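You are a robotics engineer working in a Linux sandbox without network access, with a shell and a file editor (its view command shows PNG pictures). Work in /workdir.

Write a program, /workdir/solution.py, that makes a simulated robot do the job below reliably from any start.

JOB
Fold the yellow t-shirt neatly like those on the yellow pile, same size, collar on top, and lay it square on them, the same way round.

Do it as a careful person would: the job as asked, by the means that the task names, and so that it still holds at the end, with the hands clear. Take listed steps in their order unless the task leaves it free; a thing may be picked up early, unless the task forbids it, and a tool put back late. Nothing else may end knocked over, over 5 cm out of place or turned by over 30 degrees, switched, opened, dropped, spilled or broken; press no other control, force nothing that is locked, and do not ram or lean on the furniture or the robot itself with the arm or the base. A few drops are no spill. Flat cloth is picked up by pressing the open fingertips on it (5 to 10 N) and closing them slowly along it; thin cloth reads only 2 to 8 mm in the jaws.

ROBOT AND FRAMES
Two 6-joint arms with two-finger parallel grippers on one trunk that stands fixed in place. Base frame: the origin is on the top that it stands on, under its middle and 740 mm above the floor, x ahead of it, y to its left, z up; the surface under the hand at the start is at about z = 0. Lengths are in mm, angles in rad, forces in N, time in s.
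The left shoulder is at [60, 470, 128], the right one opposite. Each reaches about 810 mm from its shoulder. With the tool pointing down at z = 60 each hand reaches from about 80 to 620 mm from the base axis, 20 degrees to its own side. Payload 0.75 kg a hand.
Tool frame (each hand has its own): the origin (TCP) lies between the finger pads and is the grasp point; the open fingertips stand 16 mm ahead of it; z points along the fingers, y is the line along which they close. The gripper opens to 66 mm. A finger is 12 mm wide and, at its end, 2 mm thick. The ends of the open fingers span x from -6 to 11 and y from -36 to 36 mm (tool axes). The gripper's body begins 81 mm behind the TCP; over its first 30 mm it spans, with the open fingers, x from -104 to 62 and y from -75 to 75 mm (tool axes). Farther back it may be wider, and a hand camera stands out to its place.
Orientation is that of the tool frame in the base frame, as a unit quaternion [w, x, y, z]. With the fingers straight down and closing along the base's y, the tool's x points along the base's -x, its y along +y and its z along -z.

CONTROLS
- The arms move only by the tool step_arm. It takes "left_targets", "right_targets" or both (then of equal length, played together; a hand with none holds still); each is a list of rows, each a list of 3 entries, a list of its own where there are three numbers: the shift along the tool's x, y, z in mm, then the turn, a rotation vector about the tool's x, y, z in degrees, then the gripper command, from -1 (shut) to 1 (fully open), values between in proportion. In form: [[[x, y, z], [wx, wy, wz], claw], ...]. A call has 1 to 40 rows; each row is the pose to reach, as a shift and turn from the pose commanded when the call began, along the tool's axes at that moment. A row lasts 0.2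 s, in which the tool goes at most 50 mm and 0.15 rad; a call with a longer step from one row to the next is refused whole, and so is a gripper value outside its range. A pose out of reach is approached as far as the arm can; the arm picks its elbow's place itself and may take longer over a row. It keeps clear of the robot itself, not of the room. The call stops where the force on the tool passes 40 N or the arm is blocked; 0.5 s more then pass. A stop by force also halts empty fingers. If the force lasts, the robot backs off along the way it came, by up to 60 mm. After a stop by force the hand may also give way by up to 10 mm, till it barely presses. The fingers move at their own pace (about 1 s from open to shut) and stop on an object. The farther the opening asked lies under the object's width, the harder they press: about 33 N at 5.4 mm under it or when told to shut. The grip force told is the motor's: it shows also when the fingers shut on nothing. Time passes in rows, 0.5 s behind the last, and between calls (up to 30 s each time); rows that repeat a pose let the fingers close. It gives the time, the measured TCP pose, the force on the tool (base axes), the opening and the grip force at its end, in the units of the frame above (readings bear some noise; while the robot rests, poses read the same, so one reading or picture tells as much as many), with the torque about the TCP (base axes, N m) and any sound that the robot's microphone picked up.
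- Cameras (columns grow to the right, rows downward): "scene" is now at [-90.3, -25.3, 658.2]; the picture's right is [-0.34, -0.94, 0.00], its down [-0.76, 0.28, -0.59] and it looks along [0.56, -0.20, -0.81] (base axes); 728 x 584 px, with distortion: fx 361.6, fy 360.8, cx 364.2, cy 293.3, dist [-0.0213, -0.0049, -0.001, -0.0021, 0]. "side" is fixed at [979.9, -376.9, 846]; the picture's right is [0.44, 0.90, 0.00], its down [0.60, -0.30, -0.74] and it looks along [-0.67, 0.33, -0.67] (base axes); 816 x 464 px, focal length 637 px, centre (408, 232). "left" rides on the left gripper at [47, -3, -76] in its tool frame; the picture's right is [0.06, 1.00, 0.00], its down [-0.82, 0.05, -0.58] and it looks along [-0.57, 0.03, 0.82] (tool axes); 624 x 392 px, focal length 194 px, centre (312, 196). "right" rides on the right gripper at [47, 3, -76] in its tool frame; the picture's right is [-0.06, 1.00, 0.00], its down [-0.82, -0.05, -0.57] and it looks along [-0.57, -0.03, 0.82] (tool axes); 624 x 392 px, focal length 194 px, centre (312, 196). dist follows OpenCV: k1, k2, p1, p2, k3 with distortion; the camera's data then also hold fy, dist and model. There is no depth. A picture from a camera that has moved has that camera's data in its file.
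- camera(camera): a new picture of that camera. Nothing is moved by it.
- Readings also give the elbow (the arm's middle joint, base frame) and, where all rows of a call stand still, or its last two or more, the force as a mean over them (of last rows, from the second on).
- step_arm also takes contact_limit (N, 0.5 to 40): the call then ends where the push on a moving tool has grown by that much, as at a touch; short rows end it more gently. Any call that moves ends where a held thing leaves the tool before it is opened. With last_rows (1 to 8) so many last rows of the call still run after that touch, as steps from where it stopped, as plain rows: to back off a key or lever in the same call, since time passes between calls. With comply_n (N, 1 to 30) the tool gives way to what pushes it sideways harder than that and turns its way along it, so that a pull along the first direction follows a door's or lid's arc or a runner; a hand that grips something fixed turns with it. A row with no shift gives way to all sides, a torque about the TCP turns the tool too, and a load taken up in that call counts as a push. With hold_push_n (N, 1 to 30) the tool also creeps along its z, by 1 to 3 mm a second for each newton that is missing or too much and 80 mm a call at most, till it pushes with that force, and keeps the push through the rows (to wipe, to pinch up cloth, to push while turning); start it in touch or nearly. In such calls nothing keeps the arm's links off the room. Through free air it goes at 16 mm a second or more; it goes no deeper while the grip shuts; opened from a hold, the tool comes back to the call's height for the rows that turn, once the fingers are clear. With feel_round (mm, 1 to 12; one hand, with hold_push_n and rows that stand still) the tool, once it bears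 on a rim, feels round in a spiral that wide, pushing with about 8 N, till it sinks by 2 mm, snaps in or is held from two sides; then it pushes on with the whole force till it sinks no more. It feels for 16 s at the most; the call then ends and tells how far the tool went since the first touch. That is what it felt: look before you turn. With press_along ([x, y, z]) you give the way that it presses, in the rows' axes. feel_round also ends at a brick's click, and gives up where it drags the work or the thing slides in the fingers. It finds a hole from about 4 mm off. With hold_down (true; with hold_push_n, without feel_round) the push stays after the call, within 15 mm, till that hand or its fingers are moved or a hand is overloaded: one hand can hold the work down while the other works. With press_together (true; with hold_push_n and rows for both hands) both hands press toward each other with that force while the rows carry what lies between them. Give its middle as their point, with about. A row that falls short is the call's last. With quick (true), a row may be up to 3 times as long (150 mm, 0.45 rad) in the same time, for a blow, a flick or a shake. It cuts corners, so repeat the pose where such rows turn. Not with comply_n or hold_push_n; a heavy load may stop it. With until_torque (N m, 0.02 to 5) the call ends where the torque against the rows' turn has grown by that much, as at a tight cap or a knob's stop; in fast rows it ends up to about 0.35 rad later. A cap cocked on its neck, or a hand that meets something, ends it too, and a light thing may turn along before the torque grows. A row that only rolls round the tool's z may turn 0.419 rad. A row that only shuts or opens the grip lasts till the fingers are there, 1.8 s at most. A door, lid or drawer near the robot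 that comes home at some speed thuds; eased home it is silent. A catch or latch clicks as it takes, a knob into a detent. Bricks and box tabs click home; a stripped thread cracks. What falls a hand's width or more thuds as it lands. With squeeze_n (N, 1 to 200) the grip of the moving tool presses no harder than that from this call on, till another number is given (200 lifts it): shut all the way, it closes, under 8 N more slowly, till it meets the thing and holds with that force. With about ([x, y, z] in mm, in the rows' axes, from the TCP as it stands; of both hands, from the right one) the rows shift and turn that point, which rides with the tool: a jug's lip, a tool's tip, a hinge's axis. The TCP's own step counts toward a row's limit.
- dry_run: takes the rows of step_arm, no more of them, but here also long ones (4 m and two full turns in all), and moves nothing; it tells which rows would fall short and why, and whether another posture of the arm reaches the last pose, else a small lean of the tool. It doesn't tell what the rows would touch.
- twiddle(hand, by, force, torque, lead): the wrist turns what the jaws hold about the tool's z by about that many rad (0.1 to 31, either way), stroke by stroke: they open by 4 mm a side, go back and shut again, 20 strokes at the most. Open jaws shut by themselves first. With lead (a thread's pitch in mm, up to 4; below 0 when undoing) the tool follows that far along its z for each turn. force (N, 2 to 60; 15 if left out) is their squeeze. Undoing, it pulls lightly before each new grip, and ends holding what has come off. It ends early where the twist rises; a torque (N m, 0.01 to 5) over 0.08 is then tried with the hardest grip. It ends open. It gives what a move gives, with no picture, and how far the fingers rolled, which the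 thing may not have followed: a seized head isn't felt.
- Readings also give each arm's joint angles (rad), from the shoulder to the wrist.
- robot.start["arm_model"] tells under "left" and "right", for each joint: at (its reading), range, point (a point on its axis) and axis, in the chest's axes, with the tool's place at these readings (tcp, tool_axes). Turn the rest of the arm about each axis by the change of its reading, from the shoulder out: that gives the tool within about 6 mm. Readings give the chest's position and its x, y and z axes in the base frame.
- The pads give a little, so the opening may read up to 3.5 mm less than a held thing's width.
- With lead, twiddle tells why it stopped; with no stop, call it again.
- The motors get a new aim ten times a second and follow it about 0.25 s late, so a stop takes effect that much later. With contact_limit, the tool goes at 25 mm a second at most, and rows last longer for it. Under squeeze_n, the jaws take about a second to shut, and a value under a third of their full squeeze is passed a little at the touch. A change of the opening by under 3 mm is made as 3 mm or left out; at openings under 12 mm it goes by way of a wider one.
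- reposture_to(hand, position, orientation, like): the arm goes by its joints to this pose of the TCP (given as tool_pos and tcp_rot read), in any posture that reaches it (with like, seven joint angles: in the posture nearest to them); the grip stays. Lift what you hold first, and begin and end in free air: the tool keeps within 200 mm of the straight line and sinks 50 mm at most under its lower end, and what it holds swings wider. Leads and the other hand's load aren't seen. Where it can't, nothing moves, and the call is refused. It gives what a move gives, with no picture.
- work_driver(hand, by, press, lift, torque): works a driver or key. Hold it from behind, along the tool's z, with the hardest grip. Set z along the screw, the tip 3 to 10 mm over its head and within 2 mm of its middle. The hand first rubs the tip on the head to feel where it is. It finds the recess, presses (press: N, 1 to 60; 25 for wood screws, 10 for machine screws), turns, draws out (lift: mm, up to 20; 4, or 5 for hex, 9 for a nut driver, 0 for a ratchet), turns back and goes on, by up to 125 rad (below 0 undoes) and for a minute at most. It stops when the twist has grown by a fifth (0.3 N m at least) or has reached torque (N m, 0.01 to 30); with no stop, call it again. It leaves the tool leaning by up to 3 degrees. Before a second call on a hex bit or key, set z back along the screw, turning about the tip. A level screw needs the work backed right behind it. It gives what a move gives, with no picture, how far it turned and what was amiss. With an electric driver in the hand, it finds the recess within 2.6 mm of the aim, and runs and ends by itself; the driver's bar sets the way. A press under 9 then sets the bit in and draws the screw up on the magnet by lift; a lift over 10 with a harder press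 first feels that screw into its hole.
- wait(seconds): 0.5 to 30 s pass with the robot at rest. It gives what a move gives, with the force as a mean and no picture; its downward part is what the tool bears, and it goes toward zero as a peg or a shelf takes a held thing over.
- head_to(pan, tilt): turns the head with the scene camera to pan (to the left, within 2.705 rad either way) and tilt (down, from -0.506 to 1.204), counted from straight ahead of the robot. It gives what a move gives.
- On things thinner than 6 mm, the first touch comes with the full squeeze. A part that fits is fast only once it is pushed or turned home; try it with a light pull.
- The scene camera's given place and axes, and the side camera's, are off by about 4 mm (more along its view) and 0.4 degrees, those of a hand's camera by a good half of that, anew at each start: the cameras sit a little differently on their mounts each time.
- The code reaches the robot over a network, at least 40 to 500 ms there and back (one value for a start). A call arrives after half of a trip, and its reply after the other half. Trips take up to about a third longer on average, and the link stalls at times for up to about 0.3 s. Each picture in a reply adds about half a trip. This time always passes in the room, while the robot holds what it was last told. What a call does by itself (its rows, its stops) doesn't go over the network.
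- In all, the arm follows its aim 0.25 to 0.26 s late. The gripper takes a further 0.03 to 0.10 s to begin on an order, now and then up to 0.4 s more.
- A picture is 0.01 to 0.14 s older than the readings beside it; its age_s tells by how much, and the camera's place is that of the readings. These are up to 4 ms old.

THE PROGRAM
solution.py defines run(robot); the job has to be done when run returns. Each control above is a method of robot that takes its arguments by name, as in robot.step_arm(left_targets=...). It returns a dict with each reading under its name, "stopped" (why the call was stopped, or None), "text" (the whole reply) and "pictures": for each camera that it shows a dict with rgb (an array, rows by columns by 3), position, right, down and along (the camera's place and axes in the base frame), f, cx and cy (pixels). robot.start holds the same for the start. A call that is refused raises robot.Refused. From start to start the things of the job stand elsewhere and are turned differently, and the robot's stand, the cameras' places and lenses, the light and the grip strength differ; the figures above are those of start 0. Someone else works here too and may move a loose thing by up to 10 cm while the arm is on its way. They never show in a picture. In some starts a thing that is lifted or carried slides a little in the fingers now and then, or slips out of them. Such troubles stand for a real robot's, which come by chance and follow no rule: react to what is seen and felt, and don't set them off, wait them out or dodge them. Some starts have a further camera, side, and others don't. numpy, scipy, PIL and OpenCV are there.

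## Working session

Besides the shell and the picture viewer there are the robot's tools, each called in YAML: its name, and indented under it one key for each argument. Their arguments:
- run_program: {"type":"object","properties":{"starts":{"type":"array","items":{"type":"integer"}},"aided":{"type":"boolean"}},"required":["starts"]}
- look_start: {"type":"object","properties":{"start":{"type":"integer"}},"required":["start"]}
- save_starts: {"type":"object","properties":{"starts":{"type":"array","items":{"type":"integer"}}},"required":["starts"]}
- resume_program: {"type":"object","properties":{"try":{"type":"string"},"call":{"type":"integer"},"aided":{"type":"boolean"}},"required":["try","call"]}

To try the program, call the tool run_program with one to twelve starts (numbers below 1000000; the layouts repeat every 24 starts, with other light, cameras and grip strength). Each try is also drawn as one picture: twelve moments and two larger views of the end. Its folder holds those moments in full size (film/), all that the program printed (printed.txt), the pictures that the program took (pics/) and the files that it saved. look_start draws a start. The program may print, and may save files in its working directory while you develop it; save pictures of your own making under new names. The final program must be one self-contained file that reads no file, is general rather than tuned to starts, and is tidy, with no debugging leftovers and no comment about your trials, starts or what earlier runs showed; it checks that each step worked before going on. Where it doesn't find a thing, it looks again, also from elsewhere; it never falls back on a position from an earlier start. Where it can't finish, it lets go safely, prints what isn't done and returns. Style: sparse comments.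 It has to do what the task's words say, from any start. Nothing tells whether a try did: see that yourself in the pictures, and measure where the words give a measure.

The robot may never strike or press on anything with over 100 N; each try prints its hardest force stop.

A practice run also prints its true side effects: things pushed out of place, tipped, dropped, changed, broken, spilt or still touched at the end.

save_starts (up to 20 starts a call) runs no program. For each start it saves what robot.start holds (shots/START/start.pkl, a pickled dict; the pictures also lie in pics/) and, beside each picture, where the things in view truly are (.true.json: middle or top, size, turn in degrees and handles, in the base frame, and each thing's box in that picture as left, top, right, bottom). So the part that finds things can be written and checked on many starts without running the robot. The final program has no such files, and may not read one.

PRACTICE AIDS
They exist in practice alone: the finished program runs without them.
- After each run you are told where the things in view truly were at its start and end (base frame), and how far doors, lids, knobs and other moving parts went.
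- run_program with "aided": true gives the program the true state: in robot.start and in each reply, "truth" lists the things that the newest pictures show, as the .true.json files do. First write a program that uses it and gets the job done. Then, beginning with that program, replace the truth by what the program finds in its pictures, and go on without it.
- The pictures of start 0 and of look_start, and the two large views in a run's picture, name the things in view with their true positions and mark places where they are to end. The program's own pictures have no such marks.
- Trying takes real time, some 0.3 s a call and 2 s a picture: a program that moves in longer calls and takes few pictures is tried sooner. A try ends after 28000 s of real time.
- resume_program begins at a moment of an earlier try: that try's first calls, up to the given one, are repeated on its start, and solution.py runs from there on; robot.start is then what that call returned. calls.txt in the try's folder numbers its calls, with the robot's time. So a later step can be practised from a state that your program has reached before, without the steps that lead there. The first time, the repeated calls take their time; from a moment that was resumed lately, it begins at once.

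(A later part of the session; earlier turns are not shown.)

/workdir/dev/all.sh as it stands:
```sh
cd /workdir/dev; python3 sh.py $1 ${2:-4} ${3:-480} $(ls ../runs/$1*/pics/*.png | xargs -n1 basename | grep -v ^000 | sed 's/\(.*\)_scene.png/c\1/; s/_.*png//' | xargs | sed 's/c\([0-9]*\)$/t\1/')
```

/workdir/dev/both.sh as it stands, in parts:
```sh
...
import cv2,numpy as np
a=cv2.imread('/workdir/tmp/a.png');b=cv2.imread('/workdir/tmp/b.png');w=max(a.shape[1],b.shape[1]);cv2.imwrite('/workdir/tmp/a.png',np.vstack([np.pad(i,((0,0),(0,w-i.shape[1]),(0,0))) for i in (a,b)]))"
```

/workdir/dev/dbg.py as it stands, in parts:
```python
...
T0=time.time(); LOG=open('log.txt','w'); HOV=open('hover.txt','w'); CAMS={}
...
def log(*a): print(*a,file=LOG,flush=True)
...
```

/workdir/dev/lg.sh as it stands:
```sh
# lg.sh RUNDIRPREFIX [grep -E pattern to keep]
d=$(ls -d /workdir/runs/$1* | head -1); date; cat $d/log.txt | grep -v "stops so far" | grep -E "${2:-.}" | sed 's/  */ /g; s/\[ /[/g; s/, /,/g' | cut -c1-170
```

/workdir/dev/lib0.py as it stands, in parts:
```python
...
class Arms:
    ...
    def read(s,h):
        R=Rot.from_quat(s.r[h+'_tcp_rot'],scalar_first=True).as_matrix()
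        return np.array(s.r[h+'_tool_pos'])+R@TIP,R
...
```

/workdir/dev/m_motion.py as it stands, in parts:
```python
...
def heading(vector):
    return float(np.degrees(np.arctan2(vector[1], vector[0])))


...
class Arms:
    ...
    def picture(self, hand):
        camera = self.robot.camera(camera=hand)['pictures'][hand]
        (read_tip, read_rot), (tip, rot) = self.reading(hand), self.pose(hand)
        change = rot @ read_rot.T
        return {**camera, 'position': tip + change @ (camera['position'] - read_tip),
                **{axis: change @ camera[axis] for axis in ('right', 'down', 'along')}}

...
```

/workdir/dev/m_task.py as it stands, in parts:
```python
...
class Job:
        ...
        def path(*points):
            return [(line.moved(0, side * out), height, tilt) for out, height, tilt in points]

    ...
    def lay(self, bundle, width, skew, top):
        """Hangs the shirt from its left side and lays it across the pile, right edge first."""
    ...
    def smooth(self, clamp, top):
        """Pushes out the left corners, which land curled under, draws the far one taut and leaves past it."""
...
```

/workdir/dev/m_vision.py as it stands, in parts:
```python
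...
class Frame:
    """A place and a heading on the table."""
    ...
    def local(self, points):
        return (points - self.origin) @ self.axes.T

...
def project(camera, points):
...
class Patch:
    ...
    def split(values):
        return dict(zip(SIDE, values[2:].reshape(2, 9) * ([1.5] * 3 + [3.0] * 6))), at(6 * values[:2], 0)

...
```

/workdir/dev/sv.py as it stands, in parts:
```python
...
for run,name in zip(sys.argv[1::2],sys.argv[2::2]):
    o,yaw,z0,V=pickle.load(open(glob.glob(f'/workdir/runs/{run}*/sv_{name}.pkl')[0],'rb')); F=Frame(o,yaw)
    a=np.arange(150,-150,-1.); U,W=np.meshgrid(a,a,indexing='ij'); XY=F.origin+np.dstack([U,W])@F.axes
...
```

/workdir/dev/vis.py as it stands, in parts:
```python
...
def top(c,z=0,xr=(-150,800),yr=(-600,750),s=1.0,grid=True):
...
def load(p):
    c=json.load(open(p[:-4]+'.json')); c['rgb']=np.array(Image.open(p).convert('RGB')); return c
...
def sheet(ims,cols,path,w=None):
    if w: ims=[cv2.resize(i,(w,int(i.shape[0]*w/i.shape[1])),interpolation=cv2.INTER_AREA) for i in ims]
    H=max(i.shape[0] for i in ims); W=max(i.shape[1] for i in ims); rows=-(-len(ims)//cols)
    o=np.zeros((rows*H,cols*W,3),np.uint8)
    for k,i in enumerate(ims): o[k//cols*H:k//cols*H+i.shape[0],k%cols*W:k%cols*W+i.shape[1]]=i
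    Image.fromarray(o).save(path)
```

```bash
cd /workdir/dev && sed -i "s|glob.glob(f'/workdir/runs/{run}\*/sv_{name}.pkl')\[0\]|sorted(glob.glob(f'/workdir/runs/{run}*/sv_{name}.pkl'))[0]|" sv.py; cat > sm.sh <<'E'
# sm.sh RUN : summary of all starts
cd /workdir/dev; for d in $(ls -d ../runs/$1_* | sort -V); do n=$(basename $d); echo "== $n"; bash lg.sh $n "${2:-^(bundle|seen|above|RESULT|table|clamp|peek|TROUBLE)}" | tail -n +2 | awk '/^bundle/{b=$0;next}{if(b&&/^table/){print b;b=""};print}' | cut -c1-${3:-130}; done
E
bash sm.sh 041; python3 sv.py 041_start0 end 041_start1 end 041_start3 end 041_start4 end 041_start7 end 041_start8 end 041_start11 end 041_start29 end
```

```text
== 041_start0
seen 6 {'left': array([0.2,-0.4,1. ,-1. ,-1.7,-0.9]),'right': array([-0.6,0.8,-0.6,-0.5,1.6,-0.3])} [-2.6 -1.7 0. ]
above [-39.1 -2.2] -0.244140534556343
bundle <[312.7 -44.1] 18.4> [208.2 186.5] [-25.9 1.7] ([(-90,-88,90),(0,-93,94),(80,-98,93)],'u',[(-70,-108,101),(0,-104,99),(70,-
table -1.0608807876117865
clamp [-5.8 19.2]
above [-43.1 -10.1] 5.669138296003149
RESULT [-22. -9.6] 5.913278830559492
TROUBLE it lies 24 mm and 6 degrees off
above [-43.2 -10. ] 5.5935338801208
RESULT [-22.1 -9.5] 5.837674414677143
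TROUBLE it lies 24 mm and 6 degrees off
above [-43.1 -10.3] 5.648313742583065
RESULT [-22. -9.8] 5.892454277139408
TROUBLE it lies 24 mm and 6 degrees off
== 041_start1
seen 6 {'left': array([0.4,-0.3,0.7,-0.2,-0. ,-1. ]),'right': array([-1. ,0.4,-0.2,2.5,0.7,-2.1])} [-0.7 3.8 0. ]
above [-44.2 -0.6] -0.027314328756062878
bundle <[313.2 -136.2] 18.2> [214.8 181.2] [-28.3 2.8] ([(-90,-88,89),(0,-90,92),(80,-95,87)],'u',[(-70,-110,104),(0,-107,101),(70
table 0.15069029264509126
clamp [-5. 19.4]
above [0. 39.5] -10.188036686955085
RESULT [28.5 37.3] -10.160722358199022
TROUBLE it lies 47 mm and 10 degrees off
above [-0. 38.9] -10.25929285662675
RESULT [28.5 36.8] -10.231978527870687
TROUBLE it lies 47 mm and 10 degrees off
above [0.2 39.2] -10.289056007141356
RESULT [28.7 37.1] -10.261741678385293
TROUBLE it lies 47 mm and 10 degrees off
== 041_start3
seen 6 {'left': array([0.2,-0.6,1.3,-0.3,-2.4,0.7]),'right': array([-1.5,0.2,0.4,2.9,-0.2,-2.1])} [-3.9 2.5 0. ]
above [-48.1 -0.2] -0.1035061273158675
bundle <[313.9 -125.9] 17.3> [209.7 192.5] [-27.1 -2.3] ([(-90,-87,89),(0,-96,97),(80,-102,100)],'u',[(-70,-111,103),(0,-105,100),
table -0.8520479701843051
clamp [-7.2 24.3]
above [-47.9 -20.7] 9.334966466194865
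RESULT [-16.6 -18.3] 9.438472593510733
TROUBLE it lies 25 mm and 9 degrees off
above [-47.8 -20.7] 9.351832008914272
RESULT [-16.6 -18.3] 9.45533813623014
TROUBLE it lies 25 mm and 9 degrees off
above [-48.1 -20.6] 9.258307903800269
RESULT [-16.9 -18.2] 9.361814031116136
TROUBLE it lies 25 mm and 9 degrees off
== 041_start4
seen 6 {'left': array([0.9,0. ,0.2,-1.8,-0.4,4.7]),'right': array([-0.8,-0.3,0.1,0.7,-0.4,-1.6])} [3.8 0.9 0. ]
above [-46.4 -3.4] 0.3070812662190434
bundle <[307.4 -129.6] 16.2> [211.2 191.3] [-23.6 -3.1] ([(-90,-93,90),(0,-94,97),(80,-102,98)],'u',[(-70,-99,105),(0,-108,102),(7
table 0.45482525078285363
clamp [-6.6 23.3]
above [-39.6 -10.6] 4.459654368439493
RESULT [-13.7 -4.1] 4.152573102220449
== 041_start7
seen 6 {'left': array([0.3,-0.3,0.6,0.2,1.2,0.3]),'right': array([-1.8,1. ,-1.4,3.5,2.8,-0.9])} [6.4 2. 0. ]
above [-39.2 -2. ] -0.03965064497750426
bundle <[311.8 -79.6] 17.6> [213. 195.9] [-27.4 2.1] ([(-90,-93,93),(0,-99,98),(80,-99,100)],'u',[(-70,-104,108),(0,-106,103),(70,
table 0.979487576688566
clamp [-6.8 24.9]
above [-42.3 -13.9] 10.875742762144153
RESULT [-19.6 -14. ] 10.915393407121657
TROUBLE it lies 24 mm and 11 degrees off
above [-41.9 -14.3] 10.736352002859594
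RESULT [-19.3 -14.3] 10.776002647837098
TROUBLE it lies 24 mm and 11 degrees off
above [-42.1 -14. ] 10.809175101323625
RESULT [-19.5 -14. ] 10.848825746301129
TROUBLE it lies 24 mm and 11 degrees off
== 041_start8
seen 6 {'left': array([0.5,-0.3,0.6,-1.8,-0.8,3.7]),'right': array([-2.1,0. ,0.1,4.3,0.4,-4.8])} [-1.3 -2.6 0. ]
above [-42.8 -2.1] -0.14979461384509563
bundle <[310.9 -21. ] 16.5> [209.2 184.5] [-26.4 1. ] ([(-90,-89,90),(0,-92,93),(80,-96,93)],'u',[(-70,-101,103),(0,-103,101),(70,
table -0.9293087854847535
clamp [-10.8 21.7]
above [-40.9 -17.8] 7.532944573060011
RESULT [-15.7 -16.7] 7.682739186905106
TROUBLE it lies 23 mm and 8 degrees off
above [-41.3 -18. ] 7.725484755640853
RESULT [-16.1 -16.9] 7.875279369485948
TROUBLE it lies 23 mm and 8 degrees off
above [-40.9 -18. ] 7.680234117122179
RESULT [-15.7 -16.9] 7.830028730967275
TROUBLE it lies 23 mm and 8 degrees off
== 041_start11
seen 6 {'left': array([0.5,0. ,-0.3,-1.5,0.2,-1.5]),'right': array([0.4,-0. ,0. ,-2.6,0.3,-0.7])} [-2.8 -5.5 0. ]
above [-43.4 -2.9] -0.2684813850007668
bundle <[311.4 -18.9] 18.7> [214.7 190.7] [-26.6 -1.3] ([(-90,-100,94),(0,-94,97),(80,-93,94)],'u',[(-70,-106,108),(0,-107,103),(7
table 2.19249765390364
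clamp [-5.6 21.9]
above [-40.4 -12. ] 9.98754585015254
RESULT [-14.3 -7.8] 10.256027235153306
TROUBLE it lies 16 mm and 10 degrees off
above [-40.3 -12. ] 10.038011031482277
RESULT [-14.2 -7.8] 10.306492416483044
TROUBLE it lies 16 mm and 10 degrees off
above [-39.7 -12.2] 10.08774774290087
RESULT [-13.6 -7.9] 10.356229127901637
TROUBLE it lies 16 mm and 10 degrees off
== 041_start29
seen 6 {'left': array([0.1,-1.3,1. ,-0.3,-2.1,2.2]),'right': array([-1.1,0.4,-1.1,0.9,1.2,-0.7])} [7.2 2.3 0. ]
above [-42.2 -0.7] 0.21424177392261257
bundle <[311. -126.8] 16.6> [215.5 183.9] [-26.2 0.7] ([(-90,-94,92),(0,-91,93),(80,-92,93)],'u',[(-70,-108,106),(0,-106,106),(70,
table 5.570006872780734
clamp [-11.6 23.5]
TROUBLE a move ended early (stopped in row 4 (left hand): the force on the tool passed its limit at 40 N (the readings are from af
above [-58.2 5. ] 10.21171309118473
RESULT [-33.9 5.1] 9.997471317262118
TROUBLE it lies 34 mm and 10 degrees off
above [-58.2 5.1] 10.158049416651895
RESULT [-33.8 5.2] 9.943807642729283
TROUBLE it lies 34 mm and 10 degrees off
above [-58.3 5. ] 10.16509144191507
RESULT [-33.9 5.1] 9.950849667992458
TROUBLE it lies 34 mm and 10 degrees off
```

View /workdir/tmp/b.png

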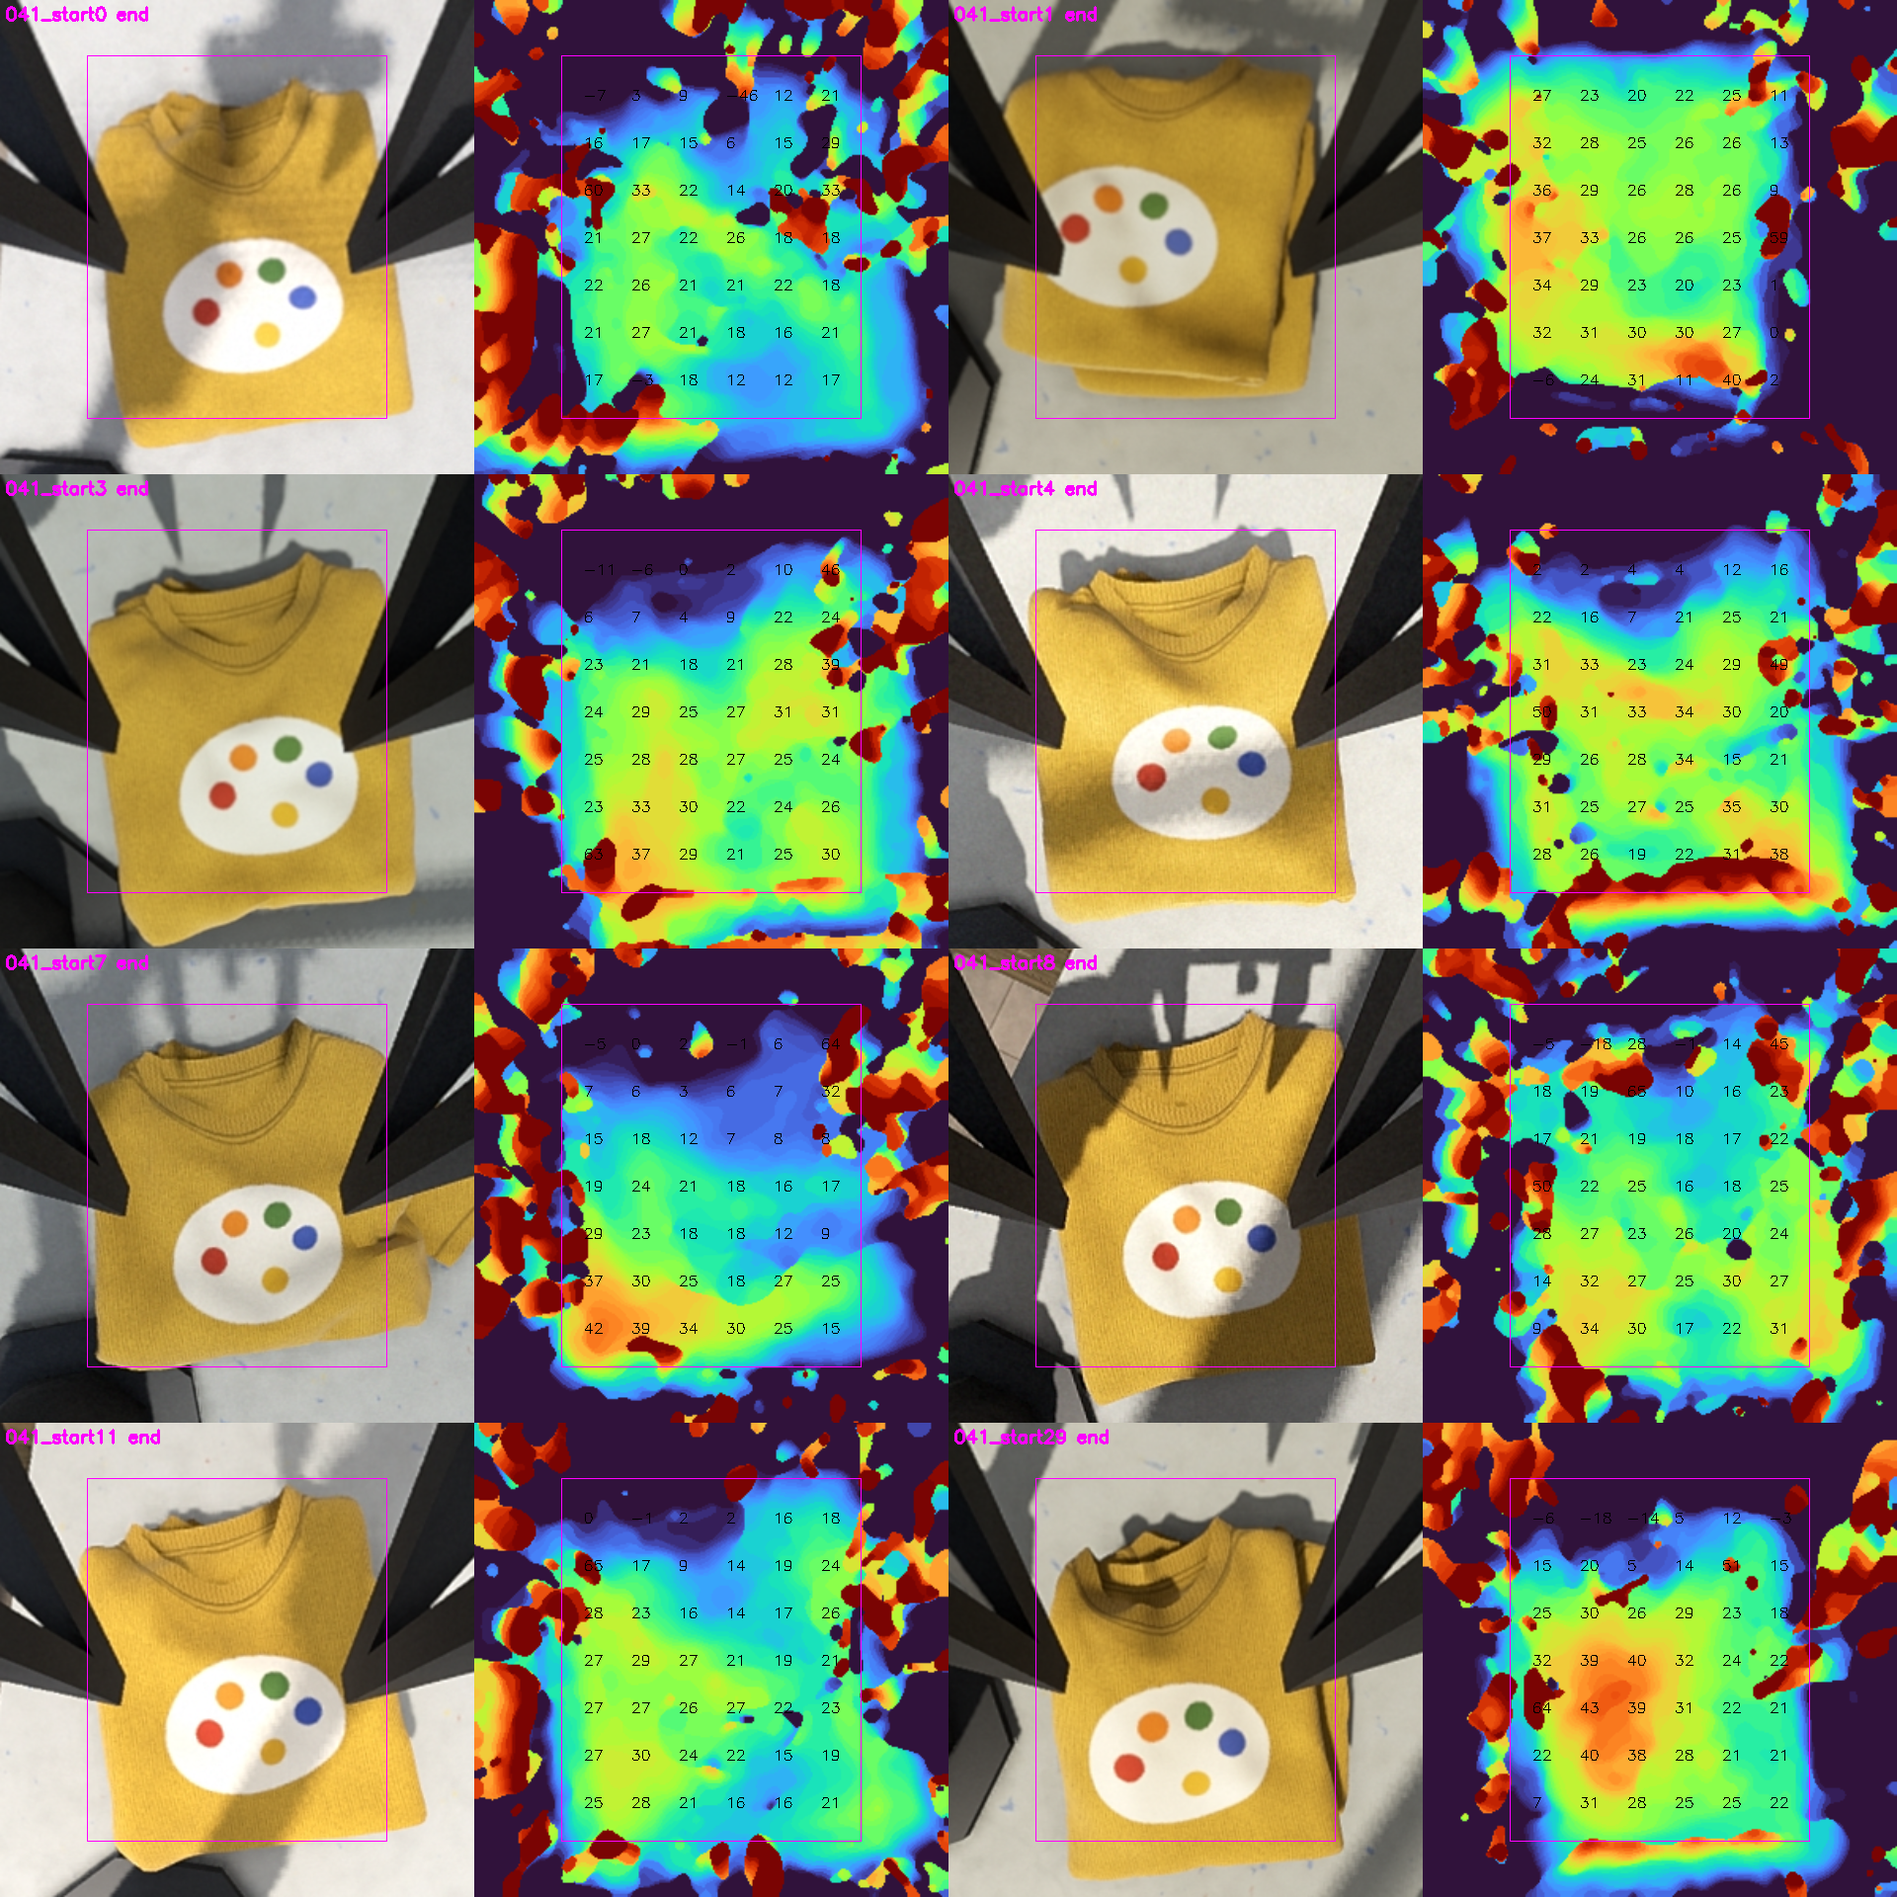

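```bash
cd /workdir/dev
for s in 1 7 29; do bash lg.sh 041_start$s | grep -B6 -A25 "^clamp" | grep -v "^pile\|^above\|^RES\|^TROU\|^WHY" | cut -c1-105; done; bash lg.sh 041_start29 "stopped" | cut -c1-150
```

```text
glide t151.9 w1022 | l [308 -76 25] e[2 0 5] F[-7 14 6] op 66.0 0 
glide t154.4 w1047 | l [301 -137 27] e[0 1 3] F[-8 16 5] op 66.0 0 
 T [[381,-120,5],[392,-143,6],[331,-108,18],[328,-175,1],[417,-102,4],[307,-148,46]] 15.0
scoop t156.3 w1074 | l [304 -117 13] e[-1 -4 7] F[8 -17 0] op 9.0 29 
 T [[377,-116,2],[393,-144,7],[334,-104,27],[328,-174,1],[411,-101,2],[307,-145,58]] 16.0
park t161.6 w1135 | r [290 -300 290] e[-1 0 3] F[-6 -6 -8] op 37.6 0 
clamp [-5. 19.4]
lay t164.9 w1180 | l [326 -191 196] e[-1 1 -3] F[6 -7 -5] op 8.6 29 
 T [[362,-150,138],[381,-149,129],[343,-158,188],[334,-197,119],[381,-113,136],[320,-193,235]] 162.0
lay t169.1 w1234 | l [269 134 196] e[2 -3 1] F[12 -14 1] op 8.4 28 
 T [[325,181,162],[353,161,141],[308,150,206],[279,154,121],[339,199,157],[273,137,260]] 170.0
lay t174.4 w1303 | l [224 256 58] e[1 -2 2] F[3 -1 6] op 8.2 27 
 T [[303,272,43],[327,233,45],[264,275,59],[257,199,43],[341,274,43],[236,233,91]] 58.0
smooth t176.3 w1329 | l [224 256 73] e[1 -2 2] F[-1 0 -12] op 44.4 0 
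 T [[303,272,43],[327,233,45],[264,276,62],[257,199,43],[342,273,43],[237,233,94]] 58.0
smooth t177.9 w1345 | l [160 252 73] e[3 -2 3] F[-9 3 4] op 44.4 0 
 T [[281,277,43],[309,246,46],[235,278,58],[248,201,43],[318,290,43],[218,229,92]] 58.0
smooth t180.6 w1372 | l [281 306 73] e[-1 -4 5] F[-11 -1 4] op 44.4 0 
 T [[332,288,43],[343,244,45],[300,302,58],[270,229,43],[365,275,27],[260,263,87]] 56.0
smooth t182.1 w1387 | l [281 306 58] e[2 -1 3] F[-4 0 7] op 7.6 14 
 T [[336,286,43],[344,244,46],[303,295,50],[270,229,43],[367,270,23],[262,263,84]] 55.0
smooth t183.5 w1402 | l [274 325 58] e[-1 -2 2] F[11 2 -2] op 7.6 14 
 T [[336,287,43],[344,250,44],[296,313,51],[271,233,43],[362,291,25],[258,274,86]] 55.0
smooth t185.1 w1415 | l [274 325 73] e[-2 -1 -1] F[-2 -1 -11] op 44.2 0 
 T [[336,287,43],[344,250,44],[296,312,54],[271,233,43],[362,289,25],[258,274,84]] 55.0
smooth t186.9 w1429 | l [288 407 73] e[2 -2 0] F[-9 -6 3] op 44.2 0 
smooth t188.6 w1430 | l [281 394 170] e[0 -2 -1] F[1 1 -8] op 44.2 0 
print_from_above t191.1 w1433 | l [241 245 259] e[0 2 3] F[9 -7 8] op 65.6 0 
park t193.1 w1436 | l [290 300 290] e[-1 2 -1] F[1 0 -6] op 36.2 0 
glide t146.6 w984 | l [297 -74 27] e[1 -1 4] F[-9 14 4] op 65.9 0 
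 T [[380,-53,2],[398,-137,11],[347,-52,9],[327,-94,2],[422,-38,2],[313,-90,46]] 13.0
scoop t148.3 w1002 | l [300 -53 14] e[-2 -6 8] F[8 -19 4] op 7.6 12 
 T [[373,-48,2],[398,-137,11],[342,-49,13],[326,-95,1],[414,-36,2],[312,-88,60]] 16.0
park t153.6 w1051 | r [290 -300 290] e[-2 2 0] F[-9 -6 -10] op 37.4 0 
 T [[373,-48,2],[397,-139,14],[343,-49,14],[325,-95,1],[414,-37,2],[311,-89,60]] 17.0
clamp [-6.8 24.9]
lay t157.0 w1093 | l [321 -129 215] e[0 -1 -1] F[16 -27 7] op 7.6 12 
 T [[345,-86,161],[378,-121,47],[348,-70,1],[332,-126,147],[391,-57,149],[321,-127,263]] 150.0
lay t160.9 w1135 | l [209 181 215] e[2 -2 0] F[10 -14 3] op 7.6 12 
 T [[285,201,183],[272,177,44],[227,73,1],[236,196,152],[317,210,171],[220,179,281]] 155.0
lay t166.0 w1193 | l [219 325 59] e[2 -1 3] F[3 -1 4] op 7.6 12 
 T [[298,305,43],[267,191,2],[226,74,3],[234,282,43],[339,279,43],[225,273,95]] 48.0
smooth t167.8 w1213 | l [219 325 74] e[0 -1 1] F[5 1 -9] op 43.9 0 
smooth t169.4 w1228 | l [158 349 74] e[2 -3 1] F[-2 0 4] op 43.9 0 
 T [[271,310,43],[269,195,4],[227,74,3],[205,293,43],[327,294,43],[209,277,93]] 47.0
smooth t172.0 w1253 | l [291 349 74] e[-1 -2 2] F[-12 -1 4] op 43.9 0 
 T [[274,307,43],[269,195,4],[227,74,3],[204,293,43],[331,290,43],[214,277,88]] 46.0
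smooth t173.5 w1267 | l [291 349 59] e[1 -2 4] F[-8 0 5] op 5.0 23 
smooth t175.1 w1281 | l [292 369 59] e[-2 -3 1] F[13 2 -2] op 5.0 23 
 T [[279,313,43],[276,193,4],[228,75,2],[205,294,43],[335,298,44],[215,280,88]] 46.0
smooth t176.5 w1294 | l [292 369 74] e[-2 -2 -1] F[4 0 -9] op 44.6 0 
smooth t178.3 w1310 | l [339 438 74] e[1 -2 1] F[-14 -6 3] op 44.6 0 
smooth t179.9 w1323 | l [326 428 170] e[-2 -1 -2] F[7 3 -2] op 44.6 0 
print_from_above t182.3 w1341 | l [231 303 259] e[0 3 2] F[12 -8 9] op 65.9 0 
park t184.2 w1356 | l [290 300 290] e[-2 1 0] F[1 -1 -7] op 36.4 0 
park t185.6 w1367 | l [290 300 290] e[-2 1 1] F[2 -1 -5] op 36.4 0 | r [290 -300 290] e[0 2 1] F[-2 -1 0]
print_from_above t187.4 w1381 | l [231 303 259] e[-1 2 2] F[12 -8 9] op 65.9 0 
glide t133.1 w853 | l [307 -63 31] e[1 -1 4] F[-10 14 4] op 65.9 0 
glide t135.5 w877 | l [291 -123 33] e[0 0 2] F[-10 18 6] op 65.9 0 
 T [[376,-105,5],[386,-126,5],[325,-100,10],[331,-165,1],[413,-90,2],[303,-136,44]] 14.0
scoop t137.5 w904 | l [297 -103 19] e[-4 -6 8] F[6 -18 5] op 8.2 33 
 T [[368,-97,3],[386,-126,5],[319,-99,22],[331,-165,1],[404,-88,2],[302,-134,58]] 16.0
park t142.8 w947 | r [290 -300 290] e[-1 0 1] F[-8 -6 -9] op 35.8 0 
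clamp [-11.6 23.5]
lay t146.4 w987 | l [315 -179 209] e[0 0 -6] F[2 -4 -6] op 7.7 32 
 T [[327,-132,136],[372,-126,128],[327,-154,186],[321,-185,103],[355,-111,124],[313,-180,236]] 161.0
lay t150.5 w1037 | l [265 160 209] e[1 0 1] F[13 -12 2] op 7.5 31 
 T [[286,232,176],[338,218,144],[290,187,208],[264,189,119],[324,244,161],[268,167,261]] 174.0
lay t155.8 w1111 | l [192 275 64] e[0 -2 2] F[5 -1 7] op 7.4 31 
 T [[247,321,43],[304,271,47],[220,298,55],[237,231,43],[304,311,43],[210,255,91]] 57.0
smooth t157.6 w1141 | l [192 275 79] e[0 -1 2] F[-12 1 6] op 43.5 0 
 T [[251,319,43],[303,272,45],[222,300,58],[237,233,43],[305,313,43],[211,256,91]] 57.0
smooth t159.7 w1203 | l [129 258 79] e[2 -2 11] F[0 0 4] op 42.2 0 stopped in row 5 (left hand): the forc
 T [[219,294,43],[269,281,48],[188,280,59],[211,233,42],[271,317,43],[182,244,93]] 58.0
smooth t161.5 w1261 | l [129 258 79] e[2 1 9] F[2 4 10] op 41.6 0 stopped in row 4 (left hand): the force
 T [[220,299,43],[267,284,46],[187,284,58],[209,238,42],[272,320,43],[182,247,92]] 58.0
smooth t164.3 w1290 | l [236 337 79] e[-3 -1 0] F[-3 0 -8] op 43.8 0 
 T [[225,302,43],[267,285,46],[191,292,58],[209,239,43],[273,320,43],[183,251,87]] 55.0
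smooth t165.7 w1303 | l [236 337 64] e[0 1 2] F[0 0 7] op 4.2 8 
smooth t167.2 w1315 | l [225 353 64] e[0 -1 0] F[-10 -6 5] op 4.2 8 
 T [[226,301,43],[267,285,45],[192,294,57],[209,239,43],[272,321,45],[182,255,83]] 54.0
smooth t168.6 w1325 | l [225 353 79] e[0 -1 -1] F[-3 -2 -12] op 44.5 0 
smooth t170.4 w1328 | l [222 437 79] e[0 -1 -1] F[-8 -8 3] op 44.5 0 
smooth t172.4 w1330 | l [217 422 170] e[-2 0 -1] F[0 1 -8] op 44.5 0 
print_from_above t174.9 w1332 | l [218 268 259] e[0 0 0] F[10 -7 7] op 65.9 0 
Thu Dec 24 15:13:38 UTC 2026
smooth t159.7 w1203 | l [129 258 79] e[2 -2 11] F[0 0 4] op 42.2 0 stopped in row 5 (left hand): the force on the tool passed its limit at 40 N (the r
WHY stopped in row 5 (left hand): the force on the tool passed its limit at 40 N (the readings are from after the stop); the commanded pose is now the
smooth t161.5 w1261 | l [129 258 79] e[2 1 9] F[2 4 10] op 41.6 0 stopped in row 4 (left hand): the force on the tool passed its limit at 40 N (the re
WHY stopped in row 4 (left hand): the force on the tool passed its limit at 40 N (the readings are from after the stop); the commanded pose is now the
TROUBLE a move ended early (stopped in row 4 (left hand): the force on the tool passed its limit at 40 N (the readings are from after the stop); the c
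```

```bash
cd /workdir/dev && for s in 1 7 29; do ls ../runs/041_start$s/pics | grep png | tr '\n' ' ' | sed 's/.png//g'; echo; done; bash lg.sh 041_start7 | awk '/^fold </{n++} n>=4' | head -42 | cut -c1-150 | grep -v ^pile
```

```text
000_left 000_right 000_scene 000_side 002_side 004_scene 006_left 007_right 010_left 011_right 013_left 014_right 017_side 018_scene 019_scene 021_scene 037_side 038_scene 039_scene 041_scene 058_side 059_scene 060_scene 062_scene 079_side 080_scene 081_scene 083_scene 088_side 089_scene 091_left 093_side 094_scene 098_scene 112_side 114_side 115_scene 116_scene 118_side 119_scene 121_side 122_scene 133_left 135_side 137_side 140_left 142_side 144_side 146_left 148_side 151_side 152_scene 153_side 155_left 157_left 159_left 161_left 
000_left 000_right 000_scene 000_side 002_side 004_scene 006_left 007_right 010_left 011_right 013_left 014_right 017_side 018_scene 019_scene 021_scene 037_side 038_scene 039_scene 041_scene 059_side 060_scene 061_scene 063_scene 081_side 082_scene 083_scene 085_scene 091_side 092_scene 094_left 096_side 097_scene 101_scene 115_side 117_side 118_scene 119_scene 121_side 122_scene 124_side 125_scene 136_left 138_side 140_side 143_left 145_side 147_side 149_left 151_side 153_side 154_scene 155_side 157_left 159_left 161_left 163_left 
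000_left 000_right 000_scene 000_side 002_side 004_scene 006_left 007_right 010_left 011_right 013_left 014_right 017_side 018_scene 019_scene 021_scene 035_side 036_scene 037_scene 039_scene 054_side 055_scene 056_scene 058_scene 073_side 074_scene 075_scene 077_scene 082_side 083_scene 085_left 087_side 088_scene 092_scene 105_side 107_side 108_scene 109_scene 111_side 112_scene 114_side 115_scene 128_left 130_side 132_side 134_left 136_side 139_side 141_left 143_side 145_side 146_scene 147_side 149_left 151_left 153_left 155_left 
fold <[237.1 -75. ] 67.8> [82.5 -0. ] ([(15,-171,83),(80,-209,91),(170,-198,94)],'u',[(-70,-3,222),(0,-1,219),(70,1,224)])
hover t87.3 w619 | l [390 40 22] e[0 0 5] F[4 -3 6] op 53.6 0 | r [338 -86 22] e[1 -3 -1] F[0 1 6] op 54.0 0 
press t88.8 w629 | l [390 40 -6] e[1 -2 11] F[-1 3 12] op 54.0 1 | r [338 -86 -6] e[4 0 8] F[-1 -3 17] op 54.0 0 
 T [[299,100,2],[396,41,2],[482,-47,1],[295,30,1],[325,131,2],[306,9,37]] 9.0
press t89.6 w636 | l [390 40 -14] e[1 -3 19] F[-3 6 18] op 54.4 0 
press t90.5 w644 | r [338 -86 -12] e[4 1 13] F[-2 -3 22] op 54.0 0 
pinch t92.7 w664 | l [390 40 -14] e[1 -7 19] F[4 -4 18] op 8.3 22 | r [338 -86 -12] e[4 3 13] F[0 0 19] op 6.1 15 
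 T [[302,97,1],[395,35,10],[476,-37,1],[296,28,1],[348,119,2],[312,6,43]] 10.0
pinch t93.9 w676 | l [390 40 40] e[-2 -2 -1] F[-2 1 -9] op 8.3 21 | r [338 -86 40] e[0 -1 -6] F[-2 -1 -9] op 5.8 14 
 T [[302,97,1],[392,40,44],[474,-30,1],[296,28,1],[348,119,2],[310,7,63]] 18.0
fold_side t96.7 w703 | l [219 110 164] e[-1 -1 0] F[9 -16 1] op 8.3 22 | r [167 -16 164] e[1 0 -8] F[1 2 -9] op 5.8 14 
 T [[302,97,4],[225,112,169],[221,86,45],[296,28,1],[243,166,87],[208,49,187]] 80.0
fold_side t97.7 w712 | l [232 104 136] e[-1 -1 4] F[-11 10 -4] op 7.9 22 | r [181 -22 136] e[2 -2 -4] F[1 3 6] op 5.8 14 
 T [[302,97,4],[239,106,145],[245,79,22],[296,28,1],[259,156,64],[217,45,161]] 64.0
fold_side t99.0 w725 | l [269 89 100] e[1 -1 4] F[-14 12 -2] op 7.9 21 | r [218 -37 100] e[2 -1 -3] F[0 3 5] op 5.8 14 
 T [[302,97,4],[278,91,108],[253,65,11],[296,28,1],[256,159,38],[233,40,124]] 46.0
fold_side t100.4 w740 | l [319 69 56] e[-1 -1 3] F[-19 16 -3] op 7.9 21 | r [267 -57 56] e[0 -2 -4] F[-9 -9 1] op 5.8 14 
 T [[302,97,2],[325,70,63],[261,77,11],[296,28,1],[282,149,28],[256,30,79]] 27.0
fold_side t101.8 w756 | l [369 48 18] e[1 -1 5] F[-8 7 4] op 7.9 21 | r [318 -78 18] e[2 -1 -3] F[-10 -9 2] op 5.8 15 
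 T [[302,96,2],[377,49,26],[278,74,10],[297,26,1],[324,131,2],[283,20,44]] 14.0
fold_side t102.9 w767 | l [369 48 20] e[3 -1 3] F[-20 18 -1] op 28.1 0 | r [318 -78 20] e[2 -2 -4] F[-8 -5 -2] op 27.7 0 
 T [[302,96,1],[377,50,24],[277,74,10],[297,26,1],[323,132,2],[283,20,40]] 13.0
fold_side t104.5 w780 | l [397 37 80] e[2 -2 4] F[19 -17 0] op 28.1 0 | r [346 -89 80] e[-2 -1 -5] F[2 1 -6] op 27.7 0 
 T [[302,96,1],[382,48,16],[278,74,10],[297,26,1],[323,132,2],[284,20,36]] 12.0
park t109.1 w783 | l [290 300 290] e[-1 1 0] F[10 -9 9] op 37.1 0 | r [290 -300 290] e[-1 1 2] F[-6 -4 -10] op 36.7 0 
fold <[233.7 -70.6] 66.7> [80.2 0. ] ([(15,-102,87),(80,-106,93),(170,-108,98)],'u',[(-70,0,220),(0,0,216),(70,-1,221)])
bundle <[280. 27.1] 67.1> [216.4 200. ] [-27.1 2.3] ([(-90,-95,94),(0,-102,100),(80,-102,103)],'u',[(-70,-107,107),(0,-108,107),(70,-109,113)])
hover t113.7 w792 | r [280 27 35] e[3 -2 -3] F[2 4 4] op 61.9 0 
press t115.3 w803 | r [280 27 -1] e[2 -2 2] F[1 2 10] op 61.6 0 
press t116.2 w811 | r [280 27 -6] e[2 -2 5] F[6 12 17] op 61.6 0 
slide t119.6 w846 | r [315 -82 -6] e[0 4 8] F[5 16 7] op 61.6 0 
 T [[380,-44,2],[397,-134,16],[349,-42,10],[327,-89,1],[420,-35,2],[311,-81,38]] 11.0
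park t122.4 w858 | r [290 -300 290] e[0 1 -3] F[5 4 -1] op 35.6 0 
 T [[381,-48,1],[396,-140,16],[349,-44,10],[326,-91,1],[421,-40,2],[311,-84,36]] 11.0
bundle <[311.8 -79.8] 17.6> [212.9 195.7] [-27.5 2.1] ([(-90,-93,93),(0,-99,99),(80,-99,100)],'u',[(-70,-104,107),(0,-106,103),(70,-106,108)])
print_from_above t124.7 w863 | l [231 303 259] e[-1 3 2] F[11 -7 9] op 65.5 0 
above [-39.2 -2. ] -0.03965064497750426
park t126.7 w865 | l [290 300 290] e[-3 1 0] F[1 0 -6] op 36.0 0 
```

```bash
cd /workdir/dev && cat > ph.py <<'E'
import sys,re,glob
exec(open('m_motion.py').read()+open('m_vision.py').read())
np.set_printoptions(precision=0,suppress=True,linewidth=200)
num=lambda l:np.array(re.findall(r'-?\d+\.?\d*',l),float)
def rigid(A,B):
    a,b=A-A.mean(0),B-B.mean(0); t=np.degrees(np.arctan2((a[:,0]*b[:,1]-a[:,1]*b[:,0]).sum(),(a*b).sum())); return t
for d in sorted(sum([glob.glob(f'../runs/{a}*') for a in sys.argv[1:]],[])):
    L=open(d+'/log.txt').read().split('\n'); T=None; out=[]; on=False; tag=None
    for i,l in enumerate(L):
        if l.strip().startswith('T ['): T=num(l)[:18].reshape(-1,3) if len(num(l))>17 else None
        elif l.startswith('bundle') and not on: n=num(l); B=Frame(n[:2],n[2]); sz=n[3:5]; pr=n[5:7]; T0=T
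        elif l.startswith('pile'): n=num(l); P=Frame(n[:2],n[2])
        elif l.startswith('clamp'): cl=num(l); on=True; Tc=T
        elif on and re.match('smooth|print_from',l) and T is not None:
            A,Q=B.local(T0[:,:2]),P.local(T[:,:2]); out.append(np.r_[Q[5]-A[5],heading(Q[4]-Q[5])-heading(A[4]-A[5])].round().astype(int).tolist()); top=T[5,2]
            if l.startswith('print'): break
    if not out: continue
    A=B.local(T0[:,:2]); print(d[8:],'W',sz[1].round(),'R',(-sz[1]/2-pr[1]).round(),'slv',A[2],B.local(Tc[2,:2]),'cl',cl,'land',out[0],*[o for j,o in enumerate(out[1:]) if np.abs(np.array(o)-out[j]).max()>2],'top',T0[5,2],top-42)
E
python3 ph.py 038 041; python3 - <<'E'
import sys,glob; sys.path.insert(0,'/workdir/dev')
from vis import *
PILES=[(350,330,3),(249,242,14),(215,247,23),(213,255,-8),(283,255,-9),(222,267,26),(248,255,-19),(244,300,-11),(331,404,26),(344,579,2),(374,592,4),(326,432,8)]
ims=[]
for d in sorted(glob.glob('/workdir/runs/038_*')+glob.glob('/workdir/runs/041_*')):
    n=int(d.split('start')[1]); x,y,_=PILES[n%24]; c=load(sorted(glob.glob(d+'/pics/*_scene.png'))[-2]); W=470
    p=project(c,[x,y,70]); k=c['f']*170/(np.array([x,y,70])-c['position']).dot(c['along']); s=W/2/k
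    im=cv2.warpAffine(c['rgb'],np.array([[s,0,W/2-s*p[0]],[0,s,W*.4-s*p[1]]]),(W,int(W*.8)),flags=cv2.INTER_CUBIC); cv2.putText(im,d[14:],(5,20),0,.7,(255,0,255),2); ims.append(im)
sheet(ims,4,'/workdir/tmp/a.png')
E
```

```text
038_start10 W 189.0 R -93.0 slv [40. 42.] [34. 34.] cl [-7. 22.] land [9, -12, -1] [1, -10, 1] [13, -10, -6] top 36.0 38.0
038_start5 W 176.0 R -91.0 slv [24. 50.] [21. 26.] cl [-12.  20.] land [3, -6, -2] [-37, -24, -2] [35, 7, -16] [36, 10, -16] top 32.0 42.0
038_start6 W 188.0 R -92.0 slv [42. 34.] [44. 32.] cl [-3. 24.] land [2, 0, -2] [-8, 2, 3] [7, 3, -2] top 35.0 45.0
041_start0 W 186.0 R -95.0 slv [38. 37.] [27. 22.] cl [-6. 19.] land [-13, -12, 6] [-37, -9, 17] [-24, -9, 16] [-24, -5, 11] top 36.0 34.0
041_start1 W 181.0 R -93.0 slv [33. 35.] [30. 24.] cl [-5. 19.] land [-6, -7, 6] [-24, -6, 16] [25, 16, -8] [27, 16, -11] [26, 27, -6] top 35.0 42.0
041_start11 W 191.0 R -94.0 slv [28. 44.] [21. 31.] cl [-6. 22.] land [-13, -15, 5] [-25, -14, 12] [-16, -13, 8] [-17, -7, 10] top 31.0 34.0
041_start29 W 184.0 R -93.0 slv [28. 37.] [16. 24.] cl [-12.  24.] land [-11, -8, 2] [-41, -6, 10] [-40, -3, 10] [-37, 0, 8] [-37, 4, 7] top 29.0 41.0
041_start3 W 192.0 R -94.0 slv [42. 33.] [34. 24.] cl [-7. 24.] land [-12, -18, 5] [-28, -21, 13] [-22, -20, 10] [-23, -14, 13] top 37.0 36.0
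041_start4 W 191.0 R -93.0 slv [28. 28.] [19. 16.] cl [-7. 23.] land [-14, -10, -2] [-37, -9, 14] [-20, -4, 5] [-19, 0, 5] top 37.0 39.0
041_start7 W 196.0 R -100.0 slv [46. 23.] [39. 20.] cl [-7. 25.] land [-5, -27, 9] [-22, -25, 14] [-17, -25, 12] [-16, -21, 14] top 36.0 46.0
041_start8 W 184.0 R -93.0 slv [34. 38.] [24. 27.] cl [-11.  22.] land [-12, -18, 5] [-17, -19, 7] [-12, -11, 9] top 32.0 35.0
```

View /workdir/tmp/a.png

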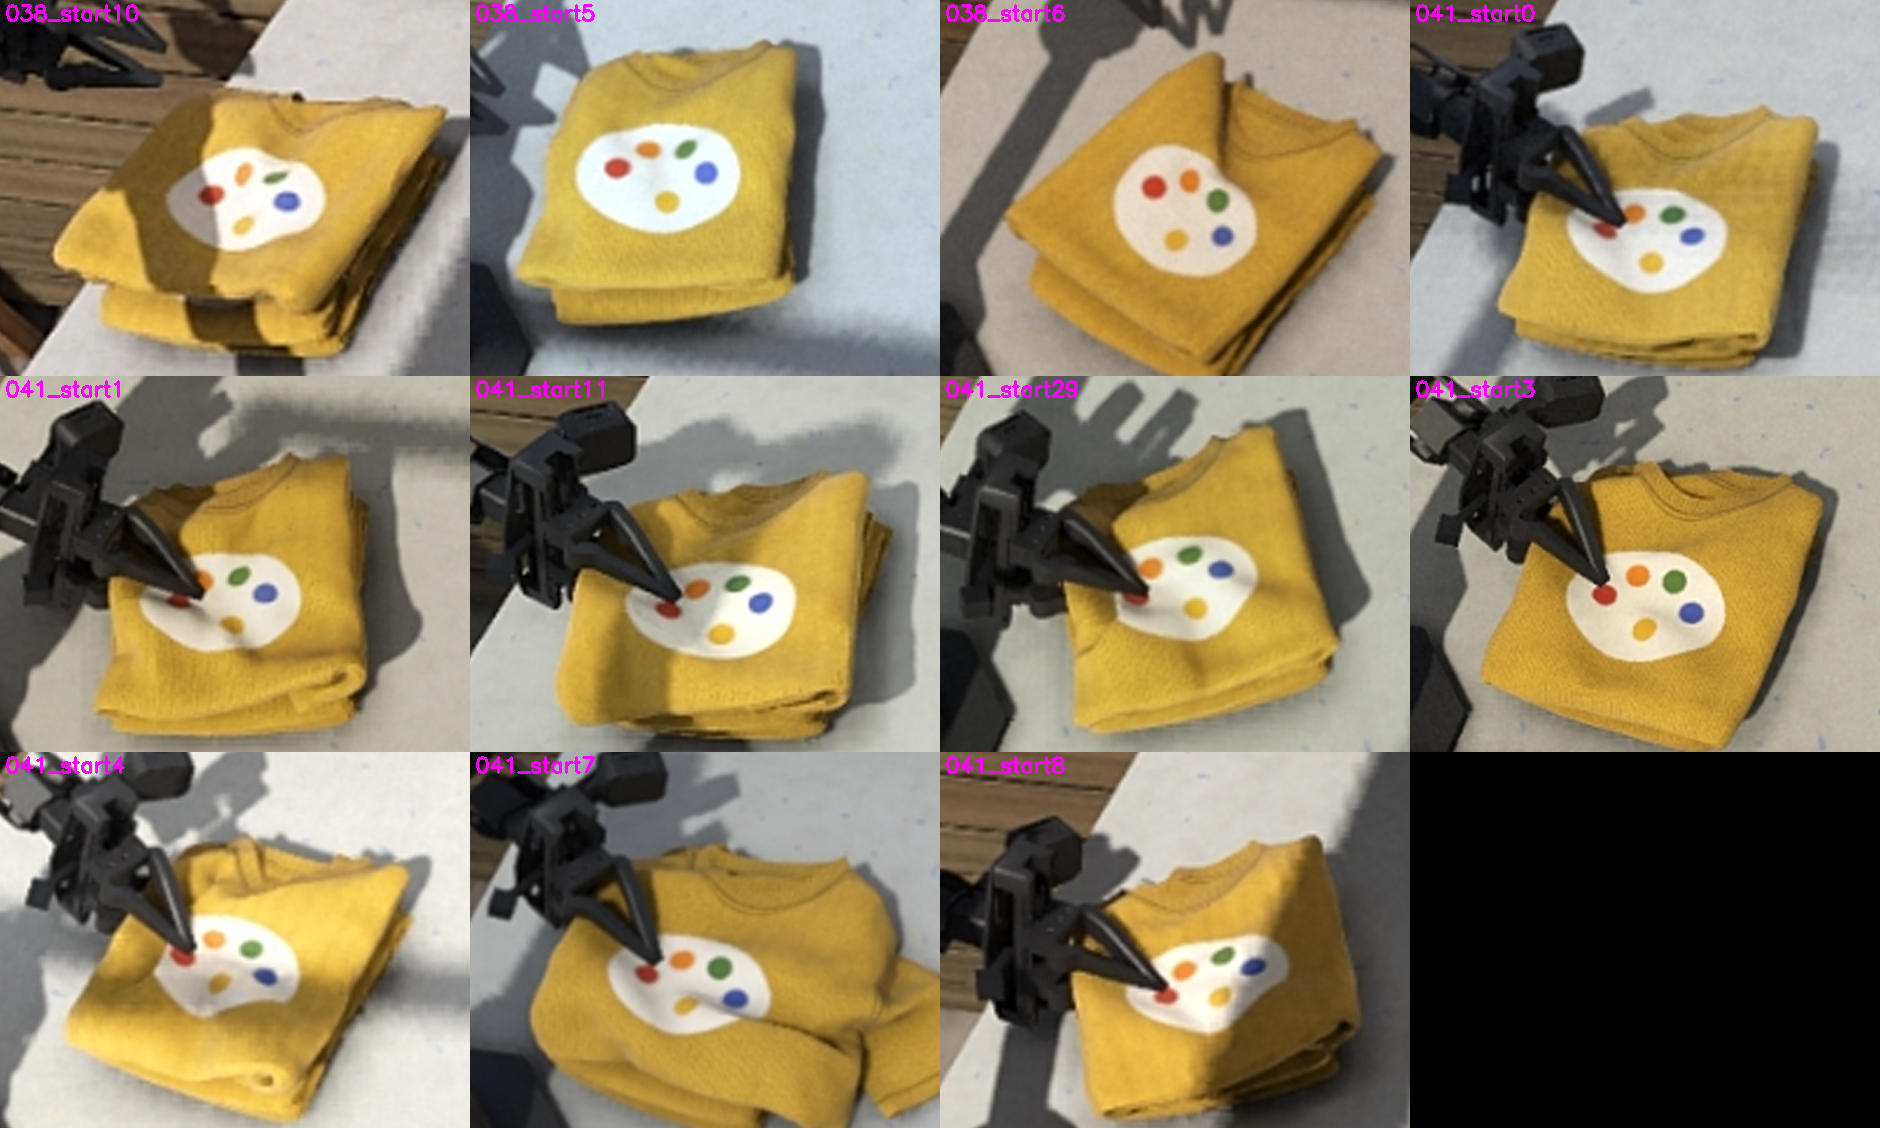

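```bash
cd /workdir/dev
cat > hg.py <<'E'
import sys,glob,pickle
exec(open('m_motion.py').read()+open('m_vision.py').read())
import vis
ims=[]
for d in sorted(sum([glob.glob(f'../runs/{a}*') for a in sys.argv[2:]],[])):
    L=open(d+'/log.txt').read().split('\n'); lay=[l for l in L if l.startswith('lay')]; k=int(sys.argv[1])
    tip=np.array(re.search(r'l \[(.*?)\]',lay[k])[1].split(),float)
    P=sorted(glob.glob(d+'/pics/*.png')); names=[p[-9:-4] for p in P]
    i=[j for j in range(len(P)-1) if names[j]==names[j+1]=='scene'][-1]
    i=[j for j in range(len(P)-3) if names[j:j+4]==['scene','scene','_side','scene']][-1] if '_side' in names else i
    c=vis.load(P[i+(0,3)[k]]); im=vis.top(c,2,xr=(tip[0]-200,tip[0]+250),yr=(tip[1]-225,tip[1]+225),s=1); cv2.circle(im,(225,250),5,(255,0,0),2); cv2.putText(im,d[8:],(5,440),0,.7,(255,0,255),2); ims.append(im)
vis.sheet(ims,4,'/workdir/tmp/a.png')
E
python3 hg.py 0 041; cp ../tmp/a.png ../tmp/b.png; python3 hg.py 1 041; python3 -c "
import cv2,numpy as np
cv2.imwrite('/workdir/tmp/a.png',cv2.resize(np.vstack([cv2.imread('/workdir/tmp/b.png'),cv2.imread('/workdir/tmp/a.png')]),None,fx=.8,fy=.8,interpolation=cv2.INTER_AREA))"
```

```text
(no output)
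```

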